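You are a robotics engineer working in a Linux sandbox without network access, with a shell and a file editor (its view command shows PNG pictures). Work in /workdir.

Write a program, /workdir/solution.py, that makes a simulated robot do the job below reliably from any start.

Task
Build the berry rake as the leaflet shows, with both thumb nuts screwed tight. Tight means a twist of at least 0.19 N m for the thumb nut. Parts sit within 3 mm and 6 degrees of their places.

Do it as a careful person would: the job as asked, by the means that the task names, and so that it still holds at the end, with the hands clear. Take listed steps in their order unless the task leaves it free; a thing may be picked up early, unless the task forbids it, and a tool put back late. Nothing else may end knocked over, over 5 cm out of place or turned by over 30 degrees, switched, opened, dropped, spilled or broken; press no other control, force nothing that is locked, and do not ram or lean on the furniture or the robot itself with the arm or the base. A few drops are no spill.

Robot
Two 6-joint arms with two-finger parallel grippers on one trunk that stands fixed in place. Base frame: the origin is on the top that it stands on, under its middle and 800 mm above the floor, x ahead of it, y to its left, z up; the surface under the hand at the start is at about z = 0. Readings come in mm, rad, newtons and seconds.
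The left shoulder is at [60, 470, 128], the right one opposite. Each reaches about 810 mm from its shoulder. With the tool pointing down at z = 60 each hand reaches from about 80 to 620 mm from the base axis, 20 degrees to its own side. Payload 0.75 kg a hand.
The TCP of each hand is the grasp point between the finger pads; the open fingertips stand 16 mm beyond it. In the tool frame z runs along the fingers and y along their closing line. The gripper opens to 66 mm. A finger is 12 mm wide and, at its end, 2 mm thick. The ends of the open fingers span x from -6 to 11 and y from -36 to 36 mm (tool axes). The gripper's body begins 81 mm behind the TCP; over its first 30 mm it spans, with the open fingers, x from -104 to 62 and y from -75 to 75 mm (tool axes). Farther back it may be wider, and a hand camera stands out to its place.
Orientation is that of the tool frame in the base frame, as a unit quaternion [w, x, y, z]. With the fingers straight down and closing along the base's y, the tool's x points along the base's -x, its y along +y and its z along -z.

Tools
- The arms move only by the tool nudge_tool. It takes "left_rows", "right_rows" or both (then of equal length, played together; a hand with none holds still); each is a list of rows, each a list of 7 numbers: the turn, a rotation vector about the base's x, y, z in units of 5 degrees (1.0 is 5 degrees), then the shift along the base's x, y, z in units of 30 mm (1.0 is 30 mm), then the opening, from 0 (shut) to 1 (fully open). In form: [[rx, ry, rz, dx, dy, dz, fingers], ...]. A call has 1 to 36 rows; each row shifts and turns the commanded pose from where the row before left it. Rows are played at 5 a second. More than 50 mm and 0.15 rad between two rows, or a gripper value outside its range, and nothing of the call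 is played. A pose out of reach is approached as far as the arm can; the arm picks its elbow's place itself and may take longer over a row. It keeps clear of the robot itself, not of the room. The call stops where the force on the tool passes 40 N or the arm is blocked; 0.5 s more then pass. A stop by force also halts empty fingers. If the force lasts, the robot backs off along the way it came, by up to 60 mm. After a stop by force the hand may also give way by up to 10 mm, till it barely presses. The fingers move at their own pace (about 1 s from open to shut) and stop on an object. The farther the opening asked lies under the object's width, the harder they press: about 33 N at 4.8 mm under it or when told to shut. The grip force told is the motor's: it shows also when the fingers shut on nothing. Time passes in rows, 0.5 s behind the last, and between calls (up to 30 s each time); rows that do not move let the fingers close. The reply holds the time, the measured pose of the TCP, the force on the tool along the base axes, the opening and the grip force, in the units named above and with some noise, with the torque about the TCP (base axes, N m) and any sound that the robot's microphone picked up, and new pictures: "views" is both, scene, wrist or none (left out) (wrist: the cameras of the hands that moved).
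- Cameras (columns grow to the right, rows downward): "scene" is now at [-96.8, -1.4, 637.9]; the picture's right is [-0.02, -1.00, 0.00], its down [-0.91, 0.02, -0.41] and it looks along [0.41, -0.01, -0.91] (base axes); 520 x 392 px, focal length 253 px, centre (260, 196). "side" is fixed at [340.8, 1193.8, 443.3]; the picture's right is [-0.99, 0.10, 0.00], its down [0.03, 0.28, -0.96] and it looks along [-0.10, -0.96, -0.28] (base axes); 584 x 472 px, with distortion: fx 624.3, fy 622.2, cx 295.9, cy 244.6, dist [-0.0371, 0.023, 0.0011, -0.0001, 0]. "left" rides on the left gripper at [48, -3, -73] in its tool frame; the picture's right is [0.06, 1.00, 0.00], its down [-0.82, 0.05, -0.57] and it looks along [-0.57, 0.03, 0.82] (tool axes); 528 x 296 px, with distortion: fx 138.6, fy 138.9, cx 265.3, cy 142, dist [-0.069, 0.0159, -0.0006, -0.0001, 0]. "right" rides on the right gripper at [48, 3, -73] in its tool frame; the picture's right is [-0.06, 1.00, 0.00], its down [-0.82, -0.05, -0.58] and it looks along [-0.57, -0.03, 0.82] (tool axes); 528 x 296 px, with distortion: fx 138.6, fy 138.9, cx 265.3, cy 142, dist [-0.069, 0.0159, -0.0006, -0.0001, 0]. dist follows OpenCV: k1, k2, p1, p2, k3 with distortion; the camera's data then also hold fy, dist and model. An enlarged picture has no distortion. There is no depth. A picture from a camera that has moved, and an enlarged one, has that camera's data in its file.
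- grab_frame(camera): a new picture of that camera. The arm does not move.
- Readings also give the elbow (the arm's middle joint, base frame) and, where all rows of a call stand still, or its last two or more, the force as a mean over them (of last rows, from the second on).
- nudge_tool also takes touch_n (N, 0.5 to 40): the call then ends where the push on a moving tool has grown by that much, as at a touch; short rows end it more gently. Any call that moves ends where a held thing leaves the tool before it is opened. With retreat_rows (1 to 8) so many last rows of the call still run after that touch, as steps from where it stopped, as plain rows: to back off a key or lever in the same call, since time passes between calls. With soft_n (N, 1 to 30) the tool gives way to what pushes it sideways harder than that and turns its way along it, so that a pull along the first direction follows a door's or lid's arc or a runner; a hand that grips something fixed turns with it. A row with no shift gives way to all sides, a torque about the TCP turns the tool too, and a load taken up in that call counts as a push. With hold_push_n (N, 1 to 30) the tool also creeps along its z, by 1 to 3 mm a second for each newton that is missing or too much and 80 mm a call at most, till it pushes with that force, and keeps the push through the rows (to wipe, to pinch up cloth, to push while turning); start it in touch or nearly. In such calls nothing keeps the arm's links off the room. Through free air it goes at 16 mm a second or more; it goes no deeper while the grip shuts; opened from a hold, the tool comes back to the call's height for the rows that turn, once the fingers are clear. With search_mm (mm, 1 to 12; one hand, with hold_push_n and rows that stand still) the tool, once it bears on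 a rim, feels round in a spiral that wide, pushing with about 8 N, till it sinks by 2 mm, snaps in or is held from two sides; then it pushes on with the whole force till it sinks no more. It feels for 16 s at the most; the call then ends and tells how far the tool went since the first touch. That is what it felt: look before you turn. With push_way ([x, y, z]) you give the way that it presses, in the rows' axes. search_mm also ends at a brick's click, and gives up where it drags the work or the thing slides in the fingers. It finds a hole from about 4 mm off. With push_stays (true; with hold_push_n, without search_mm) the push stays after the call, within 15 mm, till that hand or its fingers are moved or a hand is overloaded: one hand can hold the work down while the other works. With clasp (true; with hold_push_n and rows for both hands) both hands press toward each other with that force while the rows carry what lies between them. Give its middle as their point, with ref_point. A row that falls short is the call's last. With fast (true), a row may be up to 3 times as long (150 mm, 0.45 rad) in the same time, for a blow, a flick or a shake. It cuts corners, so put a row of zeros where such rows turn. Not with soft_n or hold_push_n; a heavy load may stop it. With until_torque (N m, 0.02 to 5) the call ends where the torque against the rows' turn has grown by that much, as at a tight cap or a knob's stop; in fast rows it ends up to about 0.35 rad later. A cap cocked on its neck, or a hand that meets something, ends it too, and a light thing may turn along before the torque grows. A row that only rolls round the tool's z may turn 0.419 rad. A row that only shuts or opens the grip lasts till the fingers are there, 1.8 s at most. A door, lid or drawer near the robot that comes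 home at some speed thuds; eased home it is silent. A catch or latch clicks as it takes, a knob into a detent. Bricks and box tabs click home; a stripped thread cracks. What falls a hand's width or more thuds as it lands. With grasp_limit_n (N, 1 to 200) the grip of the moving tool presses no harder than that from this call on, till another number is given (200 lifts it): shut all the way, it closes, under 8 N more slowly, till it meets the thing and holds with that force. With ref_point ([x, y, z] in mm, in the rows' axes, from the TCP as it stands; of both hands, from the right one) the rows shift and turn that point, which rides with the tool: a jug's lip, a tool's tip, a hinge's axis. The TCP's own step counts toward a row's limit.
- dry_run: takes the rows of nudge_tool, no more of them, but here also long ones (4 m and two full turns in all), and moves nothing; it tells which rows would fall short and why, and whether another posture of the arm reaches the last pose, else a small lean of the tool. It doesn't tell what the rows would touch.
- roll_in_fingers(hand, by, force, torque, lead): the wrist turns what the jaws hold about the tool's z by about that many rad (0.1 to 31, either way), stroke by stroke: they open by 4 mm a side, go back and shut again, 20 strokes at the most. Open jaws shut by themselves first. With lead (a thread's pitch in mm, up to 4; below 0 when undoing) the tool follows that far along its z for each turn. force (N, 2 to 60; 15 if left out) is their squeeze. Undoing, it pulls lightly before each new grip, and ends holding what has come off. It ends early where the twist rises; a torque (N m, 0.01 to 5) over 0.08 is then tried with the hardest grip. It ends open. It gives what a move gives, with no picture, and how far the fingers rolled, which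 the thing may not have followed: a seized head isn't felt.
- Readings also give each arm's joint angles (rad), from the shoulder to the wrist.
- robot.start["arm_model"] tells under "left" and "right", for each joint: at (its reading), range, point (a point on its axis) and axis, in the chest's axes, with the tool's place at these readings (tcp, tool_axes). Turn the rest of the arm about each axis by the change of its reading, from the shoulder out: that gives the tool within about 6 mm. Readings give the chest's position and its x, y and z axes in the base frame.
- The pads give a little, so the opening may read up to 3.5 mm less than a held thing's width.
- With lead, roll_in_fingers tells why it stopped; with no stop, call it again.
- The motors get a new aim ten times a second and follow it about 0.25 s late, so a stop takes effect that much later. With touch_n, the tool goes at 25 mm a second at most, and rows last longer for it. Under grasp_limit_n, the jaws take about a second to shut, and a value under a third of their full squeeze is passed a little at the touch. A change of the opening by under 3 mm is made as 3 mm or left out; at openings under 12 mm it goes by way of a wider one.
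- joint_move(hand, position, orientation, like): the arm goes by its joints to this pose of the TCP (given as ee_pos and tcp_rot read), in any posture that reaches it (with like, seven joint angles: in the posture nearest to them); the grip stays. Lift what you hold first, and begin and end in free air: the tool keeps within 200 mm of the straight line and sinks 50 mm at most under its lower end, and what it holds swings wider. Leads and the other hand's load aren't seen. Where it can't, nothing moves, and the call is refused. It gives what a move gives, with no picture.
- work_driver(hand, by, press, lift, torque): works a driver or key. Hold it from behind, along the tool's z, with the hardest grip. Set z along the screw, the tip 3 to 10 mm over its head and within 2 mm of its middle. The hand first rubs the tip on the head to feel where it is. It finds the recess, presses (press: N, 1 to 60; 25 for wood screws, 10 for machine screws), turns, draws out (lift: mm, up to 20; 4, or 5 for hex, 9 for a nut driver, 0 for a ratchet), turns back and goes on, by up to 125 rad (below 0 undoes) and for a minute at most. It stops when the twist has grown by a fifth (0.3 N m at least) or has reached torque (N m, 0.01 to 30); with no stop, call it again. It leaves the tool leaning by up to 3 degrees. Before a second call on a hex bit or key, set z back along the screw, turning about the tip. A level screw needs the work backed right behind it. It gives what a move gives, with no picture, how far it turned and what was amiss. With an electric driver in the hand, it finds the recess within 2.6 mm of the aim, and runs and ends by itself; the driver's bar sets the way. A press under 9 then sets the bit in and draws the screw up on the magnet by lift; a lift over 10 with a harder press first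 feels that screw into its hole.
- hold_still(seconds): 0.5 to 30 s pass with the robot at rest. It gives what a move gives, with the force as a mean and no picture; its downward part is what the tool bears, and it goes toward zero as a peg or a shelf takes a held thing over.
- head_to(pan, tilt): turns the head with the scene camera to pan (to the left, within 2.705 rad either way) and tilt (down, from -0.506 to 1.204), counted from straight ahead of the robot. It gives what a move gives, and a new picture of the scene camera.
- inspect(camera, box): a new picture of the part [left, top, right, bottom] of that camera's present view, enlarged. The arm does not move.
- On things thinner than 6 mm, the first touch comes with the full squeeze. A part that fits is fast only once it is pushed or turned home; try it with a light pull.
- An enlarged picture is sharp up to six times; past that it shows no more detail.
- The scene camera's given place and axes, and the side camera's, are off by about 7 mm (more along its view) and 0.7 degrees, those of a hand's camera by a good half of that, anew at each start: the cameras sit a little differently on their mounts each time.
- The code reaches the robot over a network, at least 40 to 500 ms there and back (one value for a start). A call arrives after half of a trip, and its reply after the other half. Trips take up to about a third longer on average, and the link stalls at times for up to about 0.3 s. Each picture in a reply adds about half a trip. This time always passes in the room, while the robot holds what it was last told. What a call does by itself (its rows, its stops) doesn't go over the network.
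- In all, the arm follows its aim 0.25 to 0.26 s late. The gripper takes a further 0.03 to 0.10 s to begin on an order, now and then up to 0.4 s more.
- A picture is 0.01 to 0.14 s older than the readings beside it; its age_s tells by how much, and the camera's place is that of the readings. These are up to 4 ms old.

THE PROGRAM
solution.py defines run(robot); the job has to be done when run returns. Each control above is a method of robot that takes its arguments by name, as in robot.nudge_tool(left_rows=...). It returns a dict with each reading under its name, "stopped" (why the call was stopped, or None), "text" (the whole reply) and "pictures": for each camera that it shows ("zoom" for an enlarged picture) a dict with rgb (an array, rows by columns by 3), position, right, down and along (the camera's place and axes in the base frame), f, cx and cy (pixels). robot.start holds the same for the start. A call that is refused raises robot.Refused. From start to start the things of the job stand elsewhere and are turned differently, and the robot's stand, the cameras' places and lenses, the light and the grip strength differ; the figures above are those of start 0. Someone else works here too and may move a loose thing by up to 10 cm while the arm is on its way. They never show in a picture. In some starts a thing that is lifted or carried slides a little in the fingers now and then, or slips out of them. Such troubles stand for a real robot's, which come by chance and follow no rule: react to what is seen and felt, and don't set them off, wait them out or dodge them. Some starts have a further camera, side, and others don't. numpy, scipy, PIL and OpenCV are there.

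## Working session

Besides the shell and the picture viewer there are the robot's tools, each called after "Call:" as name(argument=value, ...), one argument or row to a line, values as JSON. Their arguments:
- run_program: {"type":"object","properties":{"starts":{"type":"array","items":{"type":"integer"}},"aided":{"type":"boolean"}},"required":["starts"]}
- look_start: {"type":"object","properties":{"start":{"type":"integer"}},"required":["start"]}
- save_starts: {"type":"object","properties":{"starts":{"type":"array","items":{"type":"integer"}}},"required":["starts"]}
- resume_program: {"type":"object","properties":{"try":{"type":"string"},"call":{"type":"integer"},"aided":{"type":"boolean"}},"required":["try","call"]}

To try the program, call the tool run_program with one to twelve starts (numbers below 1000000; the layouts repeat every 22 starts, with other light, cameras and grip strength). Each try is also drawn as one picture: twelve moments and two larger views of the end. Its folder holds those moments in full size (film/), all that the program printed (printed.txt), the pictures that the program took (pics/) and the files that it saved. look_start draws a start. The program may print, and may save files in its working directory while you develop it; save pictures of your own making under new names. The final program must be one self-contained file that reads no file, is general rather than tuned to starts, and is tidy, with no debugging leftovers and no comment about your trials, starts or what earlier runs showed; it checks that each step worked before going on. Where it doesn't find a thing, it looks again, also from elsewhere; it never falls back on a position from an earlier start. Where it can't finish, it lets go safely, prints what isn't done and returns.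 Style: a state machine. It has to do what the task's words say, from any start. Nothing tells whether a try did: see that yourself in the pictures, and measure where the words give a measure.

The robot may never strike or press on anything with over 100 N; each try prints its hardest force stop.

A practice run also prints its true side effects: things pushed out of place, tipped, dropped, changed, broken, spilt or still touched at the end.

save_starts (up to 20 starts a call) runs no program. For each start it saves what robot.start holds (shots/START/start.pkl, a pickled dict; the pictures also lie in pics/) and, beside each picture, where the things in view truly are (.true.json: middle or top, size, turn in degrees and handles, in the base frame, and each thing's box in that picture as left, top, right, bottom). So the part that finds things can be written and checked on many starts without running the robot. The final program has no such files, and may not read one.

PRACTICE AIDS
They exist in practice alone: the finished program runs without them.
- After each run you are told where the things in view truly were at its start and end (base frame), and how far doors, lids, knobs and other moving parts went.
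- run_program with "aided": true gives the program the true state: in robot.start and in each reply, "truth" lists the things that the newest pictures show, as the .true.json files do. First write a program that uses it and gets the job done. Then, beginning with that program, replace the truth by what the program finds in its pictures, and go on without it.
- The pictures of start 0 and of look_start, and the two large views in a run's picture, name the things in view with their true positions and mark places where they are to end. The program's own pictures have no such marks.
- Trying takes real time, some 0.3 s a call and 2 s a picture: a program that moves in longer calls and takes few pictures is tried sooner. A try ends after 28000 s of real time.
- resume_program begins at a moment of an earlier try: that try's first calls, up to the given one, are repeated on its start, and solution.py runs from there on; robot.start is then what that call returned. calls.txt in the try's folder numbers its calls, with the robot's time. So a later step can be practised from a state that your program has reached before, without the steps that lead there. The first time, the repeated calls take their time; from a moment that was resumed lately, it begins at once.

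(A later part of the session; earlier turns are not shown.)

```bash
cd /workdir && cat src/50_head.py src/60_plan.py
```

```text
# ---------------------------------------------------------------- finding things

def resting(shape, turn, middle, level):
    """The shape turned so, with its middle over a point and its lowest corner on the level."""
    x, y, _ = middle - apply(turn, shape.middle)
    return shifted(turn, x, y, level - apply(turn, shape.cloud)[:, 2].min())


def patches(view, part, world, fingers=()):
    """The middles of the picture's patches that could be this part, each with how odd it is for that."""
    mask, on_rake = view.likeness(part.kind.material), np.zeros((view.height, view.width), bool)
    for shape, T in world.of_like_colour(part) + list(fingers):
        mask &= ~view.silhouette(shape, T, 2)
    for shape, T in world.standing(part)[1:]:
        on_rake |= view.silhouette(shape, T, 2)
    usual = {'steel': 5000, 'red': 5000, 'blue': 2500, 'wood': 8000, 'brass': 550}[part.kind.material]
    found = []
    for region, unlikely in ((mask & ~on_rake, 0.0), (mask & on_rake, 1.0)):
        region = cv2.morphologyEx(np.uint8(region), cv2.MORPH_CLOSE, np.ones((5, 5)))
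        _, _, stats, middles = cv2.connectedComponentsWithStats(region)
        for area, uv in zip(stats[1:, cv2.CC_STAT_AREA], middles[1:]):
            point = view.on_level(uv, BOARD_TOP + 7)
            oddness = abs(np.log(area / view.scale(point) ** 2 / usual))
            if oddness < 1.9 and world.in_workspace(point):
                found.append((oddness + unlikely, point))
    return found


def borne_out(view, part, fit, fingers=(), match=0.42):
    """Whether the fitted outline follows the picture's edges and holds the part's colour."""
    if not fit.good(match, 20):
        return False
    inside = view.silhouette(part.shape, fit.T)
    for shape, T in fingers:
        inside &= ~view.silhouette(shape, T)
    return part.kind.material == 'steel' or not inside.any() or view.likeness(part.kind.material, 0.5)[inside].mean() > 0.15


def spills(view, part, T, world):
    """Whether the colour of a painted part goes on beyond the outline that it would have at T."""
    if part.kind.material not in ('red', 'blue'):
        return False
    rim = view.silhouette(part.shape, T, 6) & ~view.silhouette(part.shape, T, 3)
    for shape, other in world.of_like_colour(part):
        rim &= ~view.silhouette(shape, other, 6)
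    return rim.any() and view.likeness(part.kind.material, 0.8)[rim].mean() > 0.18


def likeliest(view, part, world, attempts):
    """The best of several rough fits, each with its fitter, once they are set on the ground where nothing else bears them."""
    shape, fits = part.shape, []
    for fit, fitter in sorted(attempts, key=lambda attempt: -attempt[0].merit):
        if len(fits) < 8 and view.holds(shape, fit.T):
            cloud, middle = apply(fit.T, shape.cloud), apply(fit.T, shape.middle)
            gap, ray = world.over_ground(cloud), middle - view.eye
            slide = ray * gap / -ray[2] if gap < 0 or world.room(cloud, part) > 4 else np.zeros(3)
            guess = shifted(fitter.guess, *(middle + slide - apply(fitter.guess, shape.middle)))
            fitter = Fitter([view], shape, guess, spread(9, 9, 6, 1.0), fitter.occluders, middle + slide)
            fits.append(fitter.refine(fitter.rough(shifted(fit.T, *slide)).T))
    sunk = {fit: -min(world.over_ground(cloud), world.room(cloud, part)) for fit in fits for cloud in [apply(fit.T, shape.cloud)]}
    possible = [fit for fit in fits if sunk[fit] < 6 and not spills(view, part, fit.T, world)]
    return max(possible, key=lambda fit: fit.merit - 0.06 * max(sunk[fit] - 2.8, 0), default=Fit(None))


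def identify(view, part, point, world, fingers=()):
    """Fits a part that shows near the point in any of the ways that it can lie."""
    shape, others = part.shape, world.standing(part)[1:] + list(fingers)
    uv, size, flat, leaning = view.project(point), np.linalg.norm(shape.high - shape.low), [], []
    for level in world.levels(view, uv, size / 2):
        for rx, ry in part.kind.rests:
            for yaw in range(0, 360 if shape is not NUT or ry % 180 else 1, 20 if shape is not NUT else 30):
                turn = pose(rx=rx, ry=ry, rz=yaw)
                middle = view.on_level(uv, apply(resting(shape, turn, point, level), shape.middle)[2])
                for chances, sigma in ((flat, spread(1, 9, size / 10, 1)), (leaning, spread(8, 9, size / 10, 5))):
                    fitter = Fitter([view], shape, resting(shape, turn, middle, level), sigma, others, middle)
                    chances += [(score, T, fitter) for score, T in fitter.guesses(10, 1)]
    best = [chance for chances in (flat, leaning) for chance in sorted(chances, key=lambda c: -c[0])[:12]]
    return likeliest(view, part, world, [(fitter.rough(T), fitter) for _, T, fitter in best])


def follow(view, part, lead, world, fingers=()):
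    """Fits a part that fell at a pose and may have slid or tipped from there."""
    others, middle = world.standing(part) + list(fingers), apply(lead, part.shape.middle)
    attempts = []
    for sigma, tries, keep in ((spread(1, 3, 4, 1), 30, 3), (spread(3, 14, 18, 3), 150, 6), (spread(14, 14, 18, 10), 400, 14)):
        fitter = Fitter([view], part.shape, lead, sigma, others, middle)
        attempts += [(fitter.rough(T), fitter) for _, T in fitter.guesses(tries, keep)]
    return likeliest(view, part, world, attempts)


def other_way_round(view, part, hiding):
    """By how much the picture fits the part's telling edges better if it lies as its twin."""
    turn, telling = part.kind.twin
    pivot = apply(part.T, turn[:3, 3] / 2)

    def match(guess):
        T = Fitter([view], part.shape, guess, spread(3, 2, 2.5, 2.5), hiding, pivot).search(30, 4).T
        return Fitter([view], telling, T, spread(1.5, 1, 1, 1), hiding, pivot).refine(T, (2.4, 1.6, 1.1, 0.8), 2000).match

    return match(part.T @ turn) - match(part.T)


def search(world, part, views, close_up, fingers=()):
    """The part's pose if it shows where it fell or in one of the views, or None; close_up takes a picture of given points."""
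    found = sorted((patch for view in views for patch in patches(view, part, world, fingers)), key=lambda f: f[0])
    places = [(apply(lead, part.shape.middle), lead) for lead in part.leads] + [(point, None) for _, point in found[:6]]
    reach, best = 0.65 * np.linalg.norm(part.shape.high - part.shape.low), Fit(None)
    for point, lead in places:
        view = close_up(point + reach * np.array([(1, 1, 0), (1, -1, 0), (-1, 1, 0), (-1, -1, 0)]))
        fit = identify(view, part, point, world, fingers) if lead is None else follow(view, part, lead, world, fingers)
        if fit.match > best.match and borne_out(view, part, fit, fingers):
            best = fit
        if best.match > 0.6:
            break
    hangs = part.shape is GATE and best.T is not None and tilt_of(best.T) < 40
    part.doubtful = part.kind.twin is not None and not hangs
    return best.T


class Head:
    """The scene camera; once the board is found, its place is corrected against the board."""
    GAZES = ((0.0, 1.0), (-0.4, 1.0), (0.4, 1.0), (0.0, 0.75))

    def __init__(self, link, world):
        self.link, self.world = link, world
        self.correction, self.whole = np.eye(4), None

    def turn(self, pan, tilt):
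        picture = self.link.call('head_to', pan=pan, tilt=tilt)['pictures']['scene']
        self.whole = View(picture, camera_pose(picture) @ self.correction)

    def view(self, points):
        picture = self.link.enlarge('scene', self.whole, points)
        return View(picture, camera_pose(picture) @ self.correction)

    def board_views(self, board):
        """Two enlarged pictures that cover the board and the table in front of it."""
        return [self.view(apply(board, [(x, y, z) for x in (-230, 125) for y in ys for z in (0, 50)]))
                for ys in ((-20, 480), (-390, 100))]

    def guess_board(self):
        """Slides the colours of the parts in their holders over the picture."""
        along = np.linspace(-1, 1, 9)[:, None]
        spots = [('red', apply(home, along * (45, 0, 0) + (35, 0, 40))) for home in SIDE_HOMES]
        spots += [('red', apply(HANDLE_HOME, along * (40, 0, 0) + (0, 0, 50))), ('blue', apply(HANDLE_HOME, along * (0, 55, 0))),
                  ('blue', apply(GATE_HOME, along * (0, 45, 0))), ('wood', apply(TOP_HOME, along * (0, 60, 0) + (0, 0, 10))),
                  ('wood', apply(BODY_HOME, along * (0, 45, 0) + (0, 0, 10)))]
        maps = {m: cv2.GaussianBlur(np.float32(self.whole.likeness(m)), (0, 0), 2.0) for m in ('red', 'blue', 'wood')}
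        places = np.stack(np.meshgrid(np.arange(150, 480, 6.0), np.arange(-450, 450, 6.0), [0.0]), axis=-1).reshape(-1, 3)
        best = (-1, None)
        for yaw in range(-30, 31, 5):
            score = 0
            for material, points in spots:
                uv = self.whole.project(places[:, None] + apply(pose(rz=yaw), points))
                score = score + np.sqrt(cv2.remap(maps[material], np.float32(uv), None, cv2.INTER_LINEAR).mean(axis=1))
            best = max(best, (score.max(), pose(*places[score.argmax()], rz=yaw)), key=lambda b: b[0])
        return best[1]

    def find_board(self):
        for gaze in self.GAZES:
            self.turn(*gaze)
            guess = self.guess_board()
            self.world.lay_out(guess)
            group = [(shape, inv(guess) @ T) for shape, T in self.world.standing()]
            views = self.board_views(guess)
            fit = Fitter([self.whole], group, guess, spread(1, 3, 10, 8)).search(100)
            fit = Fitter(views, group, fit.T, spread(1, 1, 4, 10)).search(100)
            if fit.good(0.42, 300):
                upright = twisted(fit.T, np.r_[np.cross(fit.T[:3, 2], (0, 0, 1)), 0, 0, 0], self.whole.eye)
                along = self.whole.place[:3, 2]
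                board = levelled(shifted(upright, *(-along * upright[2, 3] / along[2])), 0)
                self.correction = inv(self.whole.place) @ board @ inv(fit.T) @ self.whole.place
                self.whole.place = self.whole.place @ self.correction
                self.world.lay_out(board)
                return
        raise Setback('the parts board is not to be seen')

    def find_rake(self):
        """Looks for the rake where it stood, and then all around."""
        world = self.world
        guess, loose = levelled(world.body, BOARD_TOP), [(p.shape, p.T) for p in world.parts.values() if p.loose()]

        def near(T):
            view = self.view(apply(T, [(x, y, z) for x in (-135, 70) for y in (-90, 90) for z in (0, 100)]))
            return Fitter([view], world.rake(), T, spread(0.3, 3, 6, 0.7), loose).search()

        fit = near(guess)
        if not fit.good(0.48, 100):
            view = self.view(apply(guess, [(x, y, 0) for x in (-230, 160) for y in (-190, 190)]))
            wide = Fitter([view], world.rake(), guess, spread(0.3, 15, 50, 0.5), loose).search(300, 12)
            fit = max(fit, near(wide.T), key=lambda f: f.match)
        if not fit.good(0.35, 100):
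            raise Setback('the rake is not to be seen')
        world.move_body(levelled(fit.T, BOARD_TOP))

    def confirm(self, part, T, sigma):
        """The part's pose, if it shows about at T."""
        view = self.view(apply(T, part.shape.middle + 1.3 * (part.shape.corners - part.shape.middle)))
        others = self.world.standing(part)
        fit = Fitter([view], part.shape, T, sigma, others, apply(T, part.shape.middle)).search(30, 3)
        return fit.T if borne_out(view, part, fit) else None

    def search(self, part):
        """The part's pose wherever it lies on or by the board, or None."""
        return search(self.world, part, self.board_views(self.world.board), self.view)


# ---------------------------------------------------------------- planning

# The seat tells that the goal is in the rake; with no goal, the part is lifted for the other hand to take.
Transfer = namedtuple('Transfer', 'cost part arm pinch start goal seat')


def within_reach(arm, T):
    """T, drawn toward the shoulder as far as the arm needs; None if that doesn't help."""
    inward = unit(arm.shoulder[:2] - T[:2, 3])
    for distance in (0, 10, 20, 35, 50, 75, 100, 140, 190):
        nearer = shifted(T, *(inward * distance))
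        if arm.solve(nearer) is not None:
            return nearer
    return None


def elbow_room(world, arm, q):
    """How far the hand and its load keep from all else at these joint angles."""
    return min(world.clearance(arm.cloud(arm.true_tool(q)), arm.held), arm.foot_room(q, max(arm.opening, arm.order)) + 10)


def route(world, arm, goal):
    """The lowest way up, across and down to the goal that keeps clear, as three lists of joint angles."""
    room = 18.0 if arm.held is None else 24.0
    best = (-np.inf, None, 0.0)
    for extra in (0, 15, 30, 45, 60, 80, 105, 135, 170, 210, 260, 320):
        height = min(arm.tool[2, 3], goal[2, 3]) + extra
        up, over = (within_reach(arm, shifted(T, z=max(0, height - T[2, 3]))) for T in (arm.tool, goal))
        legs = [None] if up is None or over is None else [arm.line(None, up), arm.line(up, over, 30), arm.line(over, goal)]
        if all(leg is not None for leg in legs):
            first, last = (min(elbow_room(world, arm, q) - 2, room) for q in (arm.q, legs[2][-1]))
            needs = ((legs[0], first), (legs[0][-1:] + legs[1], room), (legs[2], last))
            spare = min(elbow_room(world, arm, q) - need for leg, need in needs for q in leg)
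            best = max(best, (spare, legs, min(9, first - 2, last - 2)), key=lambda b: b[0])
            if spare >= 0:
                break
    spare, legs, least = best
    if room + spare < least:
        raise Setback('no clear way')
    return legs


def effort(world, arm, part, T, pinch, lift):
    """What it costs this arm to hold the part at T with this pinch and lift it; None where it can't."""
    tool = T @ pinch.tool
    if tool[2, 2] > -np.cos(np.radians(50)) or abs(tool[2, 1]) > 0.4:
        return None
    q = None if arm.solve(shifted(tool, z=lift), 1.0) is None else arm.solve(tool, 1.0)
    if q is None:
        return None
    fingers = gripper_cloud(min(pinch.width + 8, arm.FULL_OPENING))
    gap = min(world.clearance(apply(shifted(tool, z=up), fingers), part) for up in (0, 12, 30))
    by_foot = arm.foot_room(q, pinch.width + 14)
    stretch = np.linalg.norm(apply(tool, (0, 0, -200)) - arm.shoulder)
    strain = max(0, stretch - 550) / 20 + 0.3 * max(0, abs(q[5]) - 2) + 4 * abs(tool[2, 1]) + max(0, 14 - by_foot) / 2
    return None if gap < 1.5 or by_foot < -2 else max(0, 6 - gap) + strain


def alike(part, T):
    """The poses that can't be told from T."""
    return [T @ pose(rz=turn) for turn in part.kind.turns]


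def apart(held, pinch):
    """Whether a second gripper can come in to its pinch beside the one that holds the part."""
    first = (held.tool, held.width + 9)
    pairs = [pair for back in (0, 25, 55) for pair in permutations([first, (pinch.tool @ pose(z=-back), pinch.width + 10)])]
    return all(shape.distance(apply(inv(T) @ tool, gripper_cloud(opening))) > 7
               for (tool, opening), other in pairs for shape, T in gripper_shapes(*other))


class Planner:
    """Chooses hand and pinch for the parts as they lie now."""
    DETOUR = 9.0

    def __init__(self, world, arms, failed=()):
        """failed lists the transfers that have gone wrong; grips like theirs count as dearer."""
        self.world, self.arms, self.known = world, arms, {}
        self.failed = [(plan.arm, plan.start @ plan.pinch.tool) for plan in failed]

    def distrust(self, arm, tool):
        twists = [twist_between(tried, tool) for other, tried in self.failed if other is arm]
        return 3.0 * sum(np.linalg.norm(twist[:3]) < 0.2 and np.linalg.norm(twist[3:]) < 10 for twist in twists)

    def cheapest(self, arm, part, T, pinch, lift):
        """The least effort over the poses like T, with that pose; None if none serves."""
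        key = (arm, part, T.tobytes(), id(pinch), lift)
            costs = [(effort(self.world, arm, part, like, pinch, lift), like) for like in alike(part, T)]
            costs = [(cost + self.distrust(arm, like @ pinch.tool) + 2 * (n > 0 and part.shape is not NUT), like)
                     for n, (cost, like) in enumerate(costs) if cost is not None]
            self.known[key] = min(costs, key=lambda c: c[0], default=None)

    def delivery(self, arm, part, pinch, goal, seat):
        """The effort of setting the part down at the goal, with its pose there and that pose in the rake; or None."""
        lift = 20 if seat is None else part.kind.entry + 10 - pinch.gap
        found = self.cheapest(arm, part, shifted(goal @ pinch.lie, z=pinch.gap), pinch, lift)
        return found and (*found, None if seat is None else inv(self.world.body) @ shifted(found[1], z=-pinch.gap))

    def transfer(self, part, start, goal, seat=None, limit=np.inf):
        """The best way for one hand to take the part from start to goal, or None."""
        best = None
        for pinch in sorted(part.kind.pinches, key=lambda p: p.cost):
            if pinch.cost >= limit or (part.shape is NUT and seat is not None and tilt_of(pinch.tool) < 175):
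                continue
            for arm in self.arms:
                taking = self.cheapest(arm, part, start, pinch, 25)
                giving = taking and self.delivery(arm, part, pinch, goal, seat)
                cost = giving and pinch.cost + taking[0] + giving[0]
                if giving and cost < limit:
                    limit, best = cost, Transfer(cost, part, arm, pinch, taking[1], *giving[1:])
        return best

    def free_places(self, part, turns):
        """Poses in which the part would lie on the board with room around it, the handiest first."""
        world = self.world
        spots = [apply(world.board, (x, y, 0)) for x in (-65, 0) for y in range(-280, 321, 40)]
        spots = [spot for spot in spots if all(np.linalg.norm((spot - arm.shoulder)[:2]) > 225 for arm in self.arms)]
        for spot in sorted(spots, key=lambda spot: np.hypot(spot[0] - 200, spot[1] + 40)):
            for turn in turns:
                T = resting(part.shape, world.board @ turn, spot, BOARD_TOP)
                if (all(map(world.on_board, apply(T, part.shape.corners))) and not world.in_the_way(part, T)
                        and world.room(apply(T, part.shape.cloud), part) > 20):
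                    yield T

    def stations(self, part, turns):
        """Places where the part can be left for another grip, as (pose, seat or None); a side can only stand in a slot."""
        world = self.world
        if part.shape is SIDE:
            places = [(world.body @ seat, seat) for seat in SIDE_SEATS.values()]
            sides = [p for p in world.parts.values() if p.shape is SIDE and p.T is not None]
            return [(T, seat) for T, seat in places if all(np.linalg.norm(p.T[:3, 3] - T[:3, 3]) > 20 for p in sides)]
        return [] if part.shape is GATE else [(T, None) for T in islice(self.free_places(part, turns), 8)]

    def way_down(self, arm, pinch):
        """The free place on the board that suits the part in this arm's hand best, held with that pinch; or None."""
        part, as_held = arm.held, frame((pose(ry=180) @ inv(pinch.tool))[:3, :3], np.zeros(3))
        for lie, gap in ((pinch.lie, pinch.gap), (as_held, pinch.gap), (as_held, pinch.gap + 6)):
            turns = [pose(rz=yaw) @ lie for yaw in range(0, 360, 45)]
            places = [shifted(T, z=gap) for T in islice(self.free_places(part, turns), 80)]
            costs = [(effort(self.world, arm, part, T, pinch, 30), T) for T in places]
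            costs = [(cost + np.linalg.norm((T - arm.tool)[:2, 3]) / 200, T) for cost, T in costs if cost is not None]
            if costs:
                return min(costs, key=lambda c: c[0])[1]
        return None

    def aside(self, part):
        """A transfer that sets the part down, upright if it can, out of the way."""
        for tilt in (0, 90) if part.shape is NUT else (0,):
            turns = [pose(ry=tilt, rz=yaw) for yaw in (0, 90, 180, 270)[:1 if part.shape is NUT and not tilt else 4]]
            best = None
            for station, in_rake in self.stations(part, turns):
                best = self.transfer(part, part.T, station, in_rake, np.inf if best is None else best.cost - 1) or best
            if best:
                return best
        return None

    def meeting_place(self, part, giver, held, taker, pinch):
        """A pose of the part in the air at which both hands reach their pinches, each from its own side; or None."""
        a, b = held.tool[:3, 2], pinch.tool[:3, 2]
        up, across = unit(-a - b), unit(a - b)
        fork = frame(np.c_[np.cross(across, up), across, up], (held.tool + pinch.tool)[:3, 3] / 2)
        tools = ((giver, held.tool), (taker, pinch.tool), (giver, held.tool @ pose(z=-50)), (taker, pinch.tool @ pose(z=-55)))
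        cloud = np.vstack([part.shape.cloud] + [apply(tool, gripper_cloud(Arm.FULL_OPENING)) for _, tool in tools[:2]])
        for z, x, yaw, tilt in product((160, 200, 250, 300), (220, 170), (0, 35, -35), (0, 15, -15)):
            T = pose(x, 0, z, rx=tilt, rz=yaw + 90 * (1 + giver.side)) @ inv(fork)
            postures = (arm.solve(T @ tool, 15.0) for arm, tool in tools)
            if all(q is not None and q[4] > 0.42 and abs(q[3]) < 1.7 and abs(q[5]) < 2.8 for q in postures):
                if self.world.clearance(apply(T, cloud), part) > 27:
                    return T
        return None

    def take_over(self, part, giver, held, seat):
        """The best transfer by which the other hand takes the part from the giver to its seat or to a station; or None."""
        taker = next(arm for arm in self.arms if arm is not giver)
        goals = [(0, self.world.body @ seat, seat)]
        goals += [(self.DETOUR, *station) for station in self.stations(part, [pose(rz=yaw) for yaw in (0, 90, -90)])]
        options = [(pinch.cost + extra + giving[0], pinch, giving) for pinch in part.kind.pinches if apart(held, pinch)
                   for extra, goal, in_rake in goals for giving in [self.delivery(taker, part, pinch, goal, in_rake)] if giving]
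        tried = set()
        for cost, pinch, giving in sorted(options, key=lambda option: option[0]):
            if id(pinch) not in tried and len(tried) < 8:
                tried.add(id(pinch))
                place = self.meeting_place(part, giver, held, taker, pinch)
                if place is not None:
                    return Transfer(cost + place[2, 3] / 40, part, taker, pinch, place, *giving[1:])
        return None

    def rescue(self, part, seat):
        """The best way to lift a part that has fallen over: for the other hand to take, or else to lay it down in the clear."""
        takings = [(pinch.cost + taking[0], arm, pinch, taking[1]) for pinch in part.kind.rescues for arm in self.arms
                   for taking in [self.cheapest(arm, part, part.T, pinch, 25)] if taking]
        limit, best = np.inf, None
        for cost, arm, pinch, start in sorted(takings, key=lambda taking: taking[0]):
            second = cost + 4 < limit and self.take_over(part, arm, pinch, seat)
            cost += second.cost if second else 10 * self.DETOUR
            if cost < limit:
                limit, best = cost, Transfer(cost, part, arm, pinch, start, None, None)
        return best

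    def step(self, parts, seat):
        """The next transfer toward fitting one of these parts at the seat: straight there, by a station or by the other hand."""
        goal = self.world.body @ seat
        plans = [self.transfer(part, part.T, goal, seat) for part in parts]
        best = min(filter(None, plans), key=lambda plan: plan.cost, default=None)
        limit = np.inf if best is None else best.cost - self.DETOUR
        for part in parts:
            turns = [pose(rz=yaw) for yaw in ((0,) if part.shape is NUT else (0, 90, -90))]
            for station, in_rake in self.stations(part, turns) if limit > 0 else ():
                second = self.transfer(part, station, goal, seat, limit)
                first = second and self.transfer(part, part.T, station, in_rake, limit - second.cost)
                if first:
                    limit, best = first.cost + second.cost - 1, first
        for part in parts:
            best = best or self.aside(part) or self.rescue(part, seat)
        return best
```

```bash
cd /workdir && cat src/25_parts.py src/30_kinds.py
```

```text
# ---------------------------------------------------------------- the kit (mm)
# Every part has its z up and its x toward the rake's back, as it sits in the finished rake.

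TINE_SPACING = 6.96


def _body():
    solids = [box((-57.5, 57.5), (-76, 76), (0, 10)),
              box((49.3, 57.5), (-60.5, 60.5), (10, 65.8)),
              box((30.5, 49.3), (-60.5, 60.5), (58.8, 65.8))]
    for k in (1, -1):
        solids += [box((-57.5, 48), (55.1 * k, 61.05 * k), (10, 20)),
                   box((-57.5, 48), (69.95 * k, 76 * k), (10, 20)),
                   box((-57.5, -43), (61.05 * k, 69.95 * k), (10, 20)),
                   box((38, 48), (61.05 * k, 69.95 * k), (10, 20)),
                   lathe([(3, 10), (3, 97), (2, 98)], pose(14.5, 50 * k)),
                   lathe([(3, 10), (3, 26.5), (1.8, 28)], pose(-43.5, 35 * k))]
    return Shape(solids)


def _comb(tine_weight):
    bar = box((-10.9, 10.9), (-52.7, 52.7), (0, 14))
    tines = []
    for y in np.arange(-7, 8) * TINE_SPACING:
        tines += [rod((-66.3, y, 4), end, 1.0, 12, tine_weight) for end in ((-10.9, y, 4), (-80.8, y, 10.3))]
    rough = [bar, box((-66, -11), (-50, 50), (3, 5)), slab([(-66, 3), (-66, 5), (-81, 11.3), (-81, 9.3)], (-50, 50))]
    return Shape([bar] + tines, [((0, y, 7 + 7 * k), 3.75, k) for y in (35, -35) for k in (1, -1)], rough)


def _side():
    ys = (-3.95, 3.95)
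    return Shape([slab([(-89.9, 10.2), (-89.9, 20), (-10.2, 56), (5.4, 56), (7.6, 53.8), (7.6, 10.2)], ys),
                  box((7.6, 14.4), ys, (10.2, 47)),
                  slab([(14.4, 10.2), (14.4, 53.8), (16.6, 56), (89.9, 56), (89.9, 10.2)], ys),
                  box((-10, 70), ys, (0, 10.2))])


def _gate(flap_weight):
    return Shape([lathe([(2.75, -69.3), (2.75, 69.3)], pose(rx=90)),
                  lathe([(4.25, -52), (4.25, 52)], pose(rx=90), weight=flap_weight),
                  box((-1.25, 1.25), (-52, 52), (-30, -2), flap_weight)])


def _top(rim_weight):
    return Shape([box((-29, 29), (-72, 72), (0, 10), rim_weight)], [((15, y, 10), 3.75, 1) for y in (50, -50)])


def _handle():
    return Shape([box((-12.9, 12.9), (-62, 62), (0, 6)),
                  lathe([(8, 6), (8, 47)]),
                  lathe([(8, -45), (11, -42), (11, 42), (8, 45)], pose(z=47, ry=90))],
                 [((0, y, 6), 4.0, 1) for y in (50, -50)])


def _board():
    solids = [box((-112.5, 112.5), (-350, 350), (0, 13))]
    for k in (1, -1):
        solids += [box((x + 4.8 * k, x + 11.5 * k), (170.2, 249.8), (13, 29)) for x in (30, 85)]
        solids += [box((-75 + 1.8 * k, -75 + 8.6 * k), (-190, -110), (13, 24)),
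                   box((41, 89), (-172 + 33 * k, -172 + 40 * k), (13, 23)),
                   rod((48 + 50 * k, -300, 13), (48 + 50 * k, -300, 22), 2.5, weight=0)]
    return Shape(solids)


BODY, COMB, SIDE, GATE, TOP, HANDLE, BOARD = _body(), _comb(0.08), _side(), _gate(1.0), _top(1.0), _handle(), _board()
NUT = Shape([lathe([(13, 5), (13, 16)], pose(rz=15), 12), lathe([(7, 0), (7, 5)], pose(rz=15), 12)],
            [((0, 0, 16), 3.2, 1), ((0, 0, 0), 3.2, -1)], step=1.0)
HOLDERS = Shape(BOARD.solids[1:])
BOARD_TOP = 13.0

# Half turns that leave a part looking much the same; only the tines, the pins or the holes tell.
Twin = namedtuple('Twin', 'turn telling')
COMB_TWIN, GATE_TWIN, TOP_TWIN = Twin(pose(z=14, rx=180), _comb(1.0)), Twin(pose(z=-25.75, rx=180), _gate(0)), Twin(pose(rz=180), _top(0))

# Where the board's holders present their parts, in the board's frame.
BODY_HOME = pose(32.5, 0, 13)
SIDE_HOMES = (pose(30, 240, 13, rz=-90), pose(85, 240, 13, rz=-90))
GATE_HOME = pose(-75, -150, 43)
TOP_HOME = pose(65, -172, 23)
HANDLE_HOME = pose(48, -300, 13, rz=90)

# Where the leaflet puts the parts, in the body's frame.
COMB_SEAT = pose(-43.5, 0, 10)
SIDE_SEATS = {'right': pose(-32.5, -65.5, 10), 'left': pose(-32.5, 65.5, 10)}
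GATE_SEAT = pose(-21.5, 0, 59.75)
TOP_SEAT = pose(-0.5, 0, 66)
HANDLE_SEAT = pose(14.5, 0, 76)
NUT_SEATS = {'right': pose(14.5, -50, 82), 'left': pose(14.5, 50, 82)}
SIDE_TONGUE = [(-10, 0, 0), (70, 0, 0)]
SLOT_DEPTH = 10.0
THREAD_LENGTH, THREAD_PITCH = 5.0, 1.0
NUT_FACET = 30
TIGHT = 0.19


# ---------------------------------------------------------------- the gripper, in the tool frame

def _finger(k, margin=0.0):
    """One finger with its tip at y = 0, as the hand's camera sees it."""
    def level(z, xs, ys):
        return [(x + dx, k * (y + dy), z) for x, dx in zip(xs, (-margin, margin)) for y, dy in zip(ys, (-margin, margin))]
    wedge = level(16 + margin, (-2.5, 7.5), (0, 1.1)) + level(-34, (-24.5, 15.6), (7.3, 30.2))
    root = level(-34, (-18, 20), (4, 19)) + level(-52, (-25, 30), (6, 26)) + level(-75, (-28, 32), (6, 30))
    return Shape([Solid(wedge), Solid(root, weight=0)])


def _lattice(xs, ys, zs, step=13.0):
    axes = [np.linspace(a, b, int(np.ceil(abs(b - a) / step)) + 1) for a, b in (xs, ys, zs)]
    return np.stack(np.meshgrid(*axes), axis=-1).reshape(-1, 3)


FINGERS = {k: _finger(k) for k in (1, -1)}
FINGER_MASKS = {k: _finger(k, 0.7) for k in (1, -1)}
TIP_X, TIP_Z = 2.5, 16.0
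FINGER_CLOUD = np.vstack([_lattice((TIP_X - half, TIP_X + half), (0.1 * h, min(1 + 0.47 * h, 26)), (TIP_Z - h,) * 2, 6.0)
                          for h in (0, 3, 7, 12, 18, 24, 30, 37, 45, 55, 65, 78, 90) for half in [min(5 + 0.345 * h, 28)]])
# The rail, the camera, the housing behind and the wrist, each with the step of its lattice.
PALM_BOXES = ((((-20, 25), (-75, 75), (-81, -108)), 16), (((30, 62), (-12, 12), (-62, -100)), 13),
              (((-112, -56), (-24, 24), (-92, -140)), 25), (((-30, 30), (-30, 30), (-120, -220)), 35))
PALM = Shape([box(*spans, weight=0) for spans, _ in PALM_BOXES])
PALM_CLOUD = np.vstack([_lattice(*spans, step) for spans, step in PALM_BOXES])


def gripper_cloud(opening):
    finger = FINGER_CLOUD + (0, opening / 2, 0)
    return np.vstack([finger, finger * (1, -1, 1), PALM_CLOUD])


def gripper_shapes(tool, opening):
    """The two fingers and the palm, each with its pose."""
    return [(shape, tool @ pose(y=k * opening / 2)) for k, shape in FINGER_MASKS.items()] + [(PALM, tool)]


def grasp(x, y, z, yaw, lean=0.0):
    """The tool's pose with its fingertips at a point, pointing down and leaning about its closing line.

    With yaw 0 the fingers close along y and the hand's camera is on the -x side;
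    a lean above 0 moves the wrist to the camera's side.
    """
    return pose(x, y, z, rz=yaw) @ pose(ry=180 - lean) @ pose(-TIP_X, 0, -TIP_Z)


# ---------------------------------------------------------------- how each sort of part is handled

# Fingertips that reach under a part let it go from a little way up: the gap. The lie is how the part is turned for the pinch.
Pinch = namedtuple('Pinch', 'tool width cost gap lie', defaults=[0.0, np.eye(4)])
LEANS = (0, 15, -15, 30, -30, 42, -42)
GATE_FLAT = pose(ry=84)


def pinches(x, z, width, yaws, leans, cost=0.0, y=0.0, gap=0.0):
    """Ways to hold a part, as tool poses in its frame; a leaning fingertip stays as low as an upright one."""
    return [Pinch(grasp(x, y, z + 4 * abs(np.sin(np.radians(lean))), yaw, lean), width, cost + abs(lean) / 10, gap)
            for yaw in yaws for lean in leans]


def lying(lie, ways):
    """Pinches that are given for a part turned so, in its own frame."""
    return [pinch._replace(tool=inv(lie) @ pinch.tool, lie=lie) for pinch in ways]


def comb_rescues():
    """On its back, the tines leave room only for a corner of the fingertip; on its spine, they pass between the fingers."""
    return [pinch for y in (0, 14, -14)
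            for pinch in lying(COMB_TWIN.turn, pinches(0, 8.5, 21.8, (90, -90), (42, -42), abs(y) / 12, y))
            + lying(pose(ry=90), pinches(7, -3, 14, (90, -90), LEANS[:5], abs(y) / 12, y))]


def side_rescues():
    """From edge to edge, behind the place where the other hand takes it."""
    return [pinch for k in (1, -1) for x, y, width in ((36, 28, 56), (50, 28, 56), (63, 28, 56), (80, 33.1, 45.8))
            for pinch in lying(pose(rx=90 * k), pinches(x, -1.5, width, (0, 180), LEANS[:5], x / 20, -k * y))]


def gate_pinches():
    """By its rod; one that lies flat is taken from edge to edge, put in as it lay, and swings down when it is let go.

    The finger at the flap's thin edge is held a little lower than the other.
    """
    return ([pinch for y in (0, 20, -20) for pinch in pinches(0, -3.5, 8.5, (90, -90), LEANS, abs(y) / 6, y)]
            + lying(GATE_FLAT @ pose(ry=3), pinches(-12.8, 0.5, 34.1, (90, -90), LEANS, 10.0)))


def gate_rescues():
    """By a pin, which stands out beyond whatever the gate lies on or against; the wrist leans away from the flap."""
    ways = [pinch for k in (1, -1) for y in (63, -63)
            for pinch in pinches(0, -0.5, 5.5, (90 * k,), np.sign(-k * y) * np.array([0, 15, 30]), y=y, gap=4.0)]
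    return [pinch._replace(lie=GATE_FLAT) for swing in (62, 73, 84, 95, 106) for pinch in lying(pose(ry=swing), ways)]


def handle_rescues():
    """By an end of its grip: the upper one where it lies on its side, either where it lies on the grip."""
    return (lying(pose(ry=55), pinches(20.1, 51, 22, (0, 180), LEANS))
            + [pinch for x in (32, -32) for pinch in lying(pose(rx=138), pinches(x, -41, 22, (0, 180), LEANS, y=-31.4))])


def nut_pinches():
    """Across two flats of the rim, the deeper the better; an upright tool has the nut on its own axis."""
    return [Pinch(pose(z=z, rz=yaw) @ pose(ry=180 - lean) @ pose(z=depth - TIP_Z), 25.5, cost + abs(lean) / 10)
            for z, depth, cost in ((11, 7.5, 0), (11, 3, 8), (13, 2, 10)) for yaw in (0, 180)
            for lean in (0, 15, -15, 30, -30, 45, -45, 60, -60, 90, -90, 135, -135, 180)]


@dataclass
class Kind:
    shape: Shape
    colours: tuple              # its materials; it is sought by the first
    pinches: list
    marks: list                 # the points that have to meet their counterparts
    entry: float                # height over the seat at which they do
    play: float                 # how far off they may then be
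    rests: list                 # the ways it can lie, as turns about x and y
    turns: tuple = (0,)         # turns about z that leave it the same
    peek: float = 0.0           # how far in front of its seat it is held so as not to hide the studs
    proud: float = 0.0          # height over the seat at which it comes to rest
    spin: float = 0.0           # how far it may be turned about its z without that showing from afar
    rescues: list = ()          # pinches that lift it, for the other hand or a better place, when it has fallen over
    twin: Twin = None

    @property
    def material(self):
        return self.colours[0]


KINDS = {
    'comb': Kind(COMB, ('steel',), [p for y in (0, 14, -14, 24, -24) for p in pinches(0, 7, 21.8, (90, -90), LEANS, abs(y) / 12, y)],
                 [(0, 35, 0), (0, -35, 0)], 18, 0.6, [(0, 0), (0, 90)], rescues=comb_rescues(), twin=COMB_TWIN),
    'side': Kind(SIDE, ('red',), [p for x in (2, -6, -14) for p in pinches(x, 42 + min(x + 6, 0) * 0.45, 8, (0, 180), LEANS, (2 - x) / 4)],
                 SIDE_TONGUE, SLOT_DEPTH, 0.4, [(0, 0), (90, 0), (-90, 0)], rescues=side_rescues()),
    'gate': Kind(GATE, ('blue',), gate_pinches(), [(0, 65, 0), (0, -65, 0)], 8, 0.9,
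                 [(0, 0), (0, 55), (0, 84), (0, 108)], (0, 180), rescues=gate_rescues(), twin=GATE_TWIN),
    'top': Kind(TOP, ('wood',), pinches(0, -4, 58, (90, -90), LEANS, gap=6.0) + pinches(0, 2.5, 58, (90, -90), LEANS, 4.0),
                [(15, 50, 0), (15, -50, 0)], 32, 0.5, [(0, 0)], peek=60, twin=TOP_TWIN),
    'handle': Kind(HANDLE, ('blue', 'red'), pinches(0, 42, 22, (0, 180), LEANS), [(0, 50, 0), (0, -50, 0)], 22, 0.6,
                   [(0, 0), (0, 55), (138, 0)], (0, 180), peek=32, rescues=handle_rescues()),
    'nut': Kind(NUT, ('brass',), nut_pinches(), [(0, 0, 0)], 16, 0.5,
                [(0, 0), (0, 35), (0, 90), (0, 180)], tuple(range(0, 360, NUT_FACET)), proud=THREAD_LENGTH, spin=10.0),
}


class Part:
    def __init__(self, name, kind):
        self.name, self.kind = name, KINDS[kind]
        self.shape = self.kind.shape
        self.T = None           # where it was last seen
        self.seat = None        # its pose in the body's frame, once it is fitted there
        self.screwed = self.tight = False
        self.leads = []         # where to look first once it is missed
        self.doubtful = False   # whether it may be the other way round than T says

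    def loose(self):
        """Whether it is known to lie somewhere outside the rake."""
        return self.T is not None and self.seat is None

    def middle(self):
        return apply(self.T, self.shape.middle)


class World:
    """The parts board, the rake's body and the parts, in the base frame."""
    MAST = Shape([rod((0, 0, 0), (-45, 0, 640), 32, weight=0), lathe([(50, 0), (50, 25)], weight=0)])

    def __init__(self):
        self.board = self.body = None
        self.other_hand = []    # its shapes, while the hands are near each other
        self.parts = {name: Part(name, name.split()[-1])
                      for name in ('comb', 'near side', 'far side', 'gate', 'top', 'handle', 'first nut', 'second nut')}

    def lay_out(self, board):
        """Expects the parts that have a holder in it."""
        self.board, self.body = board, board @ BODY_HOME
        homes = zip(('near side', 'far side', 'gate', 'top', 'handle'), SIDE_HOMES + (GATE_HOME, TOP_HOME, HANDLE_HOME))
        for name, home in homes:
            self.parts[name].T = board @ home

    def move_body(self, T):
        self.body = T
        for part in self.parts.values():
            if part.seat is not None:
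                part.T = T @ part.seat

    def rake(self, without=None):
        """The rake as far as it is built, in the body's frame."""
        return [(BODY, np.eye(4))] + [(p.shape, p.seat) for p in self.parts.values() if p.seat is not None and p is not without]

    def standing(self, without=None):
        parts = [(p.shape, p.T) for p in self.parts.values() if p.T is not None and p is not without]
        return [(BOARD, self.board), (BODY, self.body)] + parts + self.other_hand

    def of_like_colour(self, part):
        """The other things known that are partly of this part's material."""
        others = [p for p in self.parts.values() if p is not part and p.T is not None and part.kind.material in p.kind.colours]
        return [(p.shape, p.T) for p in others] + ([(BODY, self.body)] if part.kind.material == 'wood' else [])

    def on_board(self, point, margin=0.0):
        return bool(BOARD.solids[0].holds(apply(inv(self.board), [(point[0], point[1], 5)]), margin)[0])

    def levels(self, view, uv, radius):
        """The heights at which a thing of that radius, seen at this pixel, may lie: on the board, the table or the rake."""
        found = list({BOARD_TOP * self.on_board(view.on_level(uv, BOARD_TOP + 7), margin) for margin in (radius, -radius)})
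        tops = []
        for shape, seat in self.rake():
            T = self.body @ seat
            for solid in shape.rough:
                top = apply(T, solid.points)[:, 2].max()
                if solid.holds(apply(inv(T), [view.on_level(uv, top + 7) - (0, 0, 8)]), 2.0)[0]:
                    tops.append(top)
        return found + sorted(set(np.round(tops)))[-2:]

    def landing(self, part, T):
        """The pose T, lowered till the part meets something."""
        while self.clearance(apply(T, part.shape.cloud), part) > 2:
            T = shifted(T, z=-2)
        return T

    def settled(self, part, T):
        """The pose T, put right where it shows a gate that lies about flat on the ground."""
        swing = np.degrees(np.arctan2(-T[2, 0], T[2, 2]))
        off = swing - np.sign(swing) * tilt_of(GATE_FLAT)
        if part.shape is not GATE or abs(off) > 12:
            return T
        flat = twisted(T, np.r_[-np.radians(off) * T[:3, 1], 0, 0, 0], apply(T, GATE.middle))
        gap = self.over_ground(apply(flat, GATE.cloud))
        return shifted(flat, z=-gap) if -8 < gap < 3 else T

    def in_the_way(self, part, T):
        """Whether a part lying at T is on the ground that the finished rake takes up, or hard by it."""
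        x, y, _ = apply(inv(self.body) @ T, part.shape.cloud).T
        return bool(((x > -140) & (x < 60) & (np.abs(y) < 84)).any())

    def in_workspace(self, point):
        x, y, _ = apply(inv(self.board), point)
        return -280 < x < 150 and -400 < y < 520

    def over_ground(self, cloud):
        """How far the points keep over the board and the table."""
        x, y, z = apply(inv(self.board), cloud).T
        return (z - BOARD_TOP * ((np.abs(x) < BOARD.high[0] - 2) & (np.abs(y) < BOARD.high[1] - 2))).min()

    def room(self, cloud, without=None):
        """How far the points keep from the holders, the rake and the parts; below zero where they reach into one."""
        things = [(HOLDERS, self.board)] + self.standing(without)[1:]
        return min(shape.distance(apply(inv(T), cloud)) for shape, T in things)

    def clearance(self, cloud, without=None):
        """How far the points keep from all that stands here, and from the clutter behind and beside the board."""
        local = apply(inv(self.board), cloud)
        x, y, z = local.T
        clutter = min((127 + 0.6 * z - x).min() / 1.17, np.maximum(y + 385, z - 240).min(), np.maximum(520 - y, z - 120).min())
        return min(z.min(), clutter, BOARD.distance(local), self.MAST.distance(cloud), self.room(cloud, without))
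```

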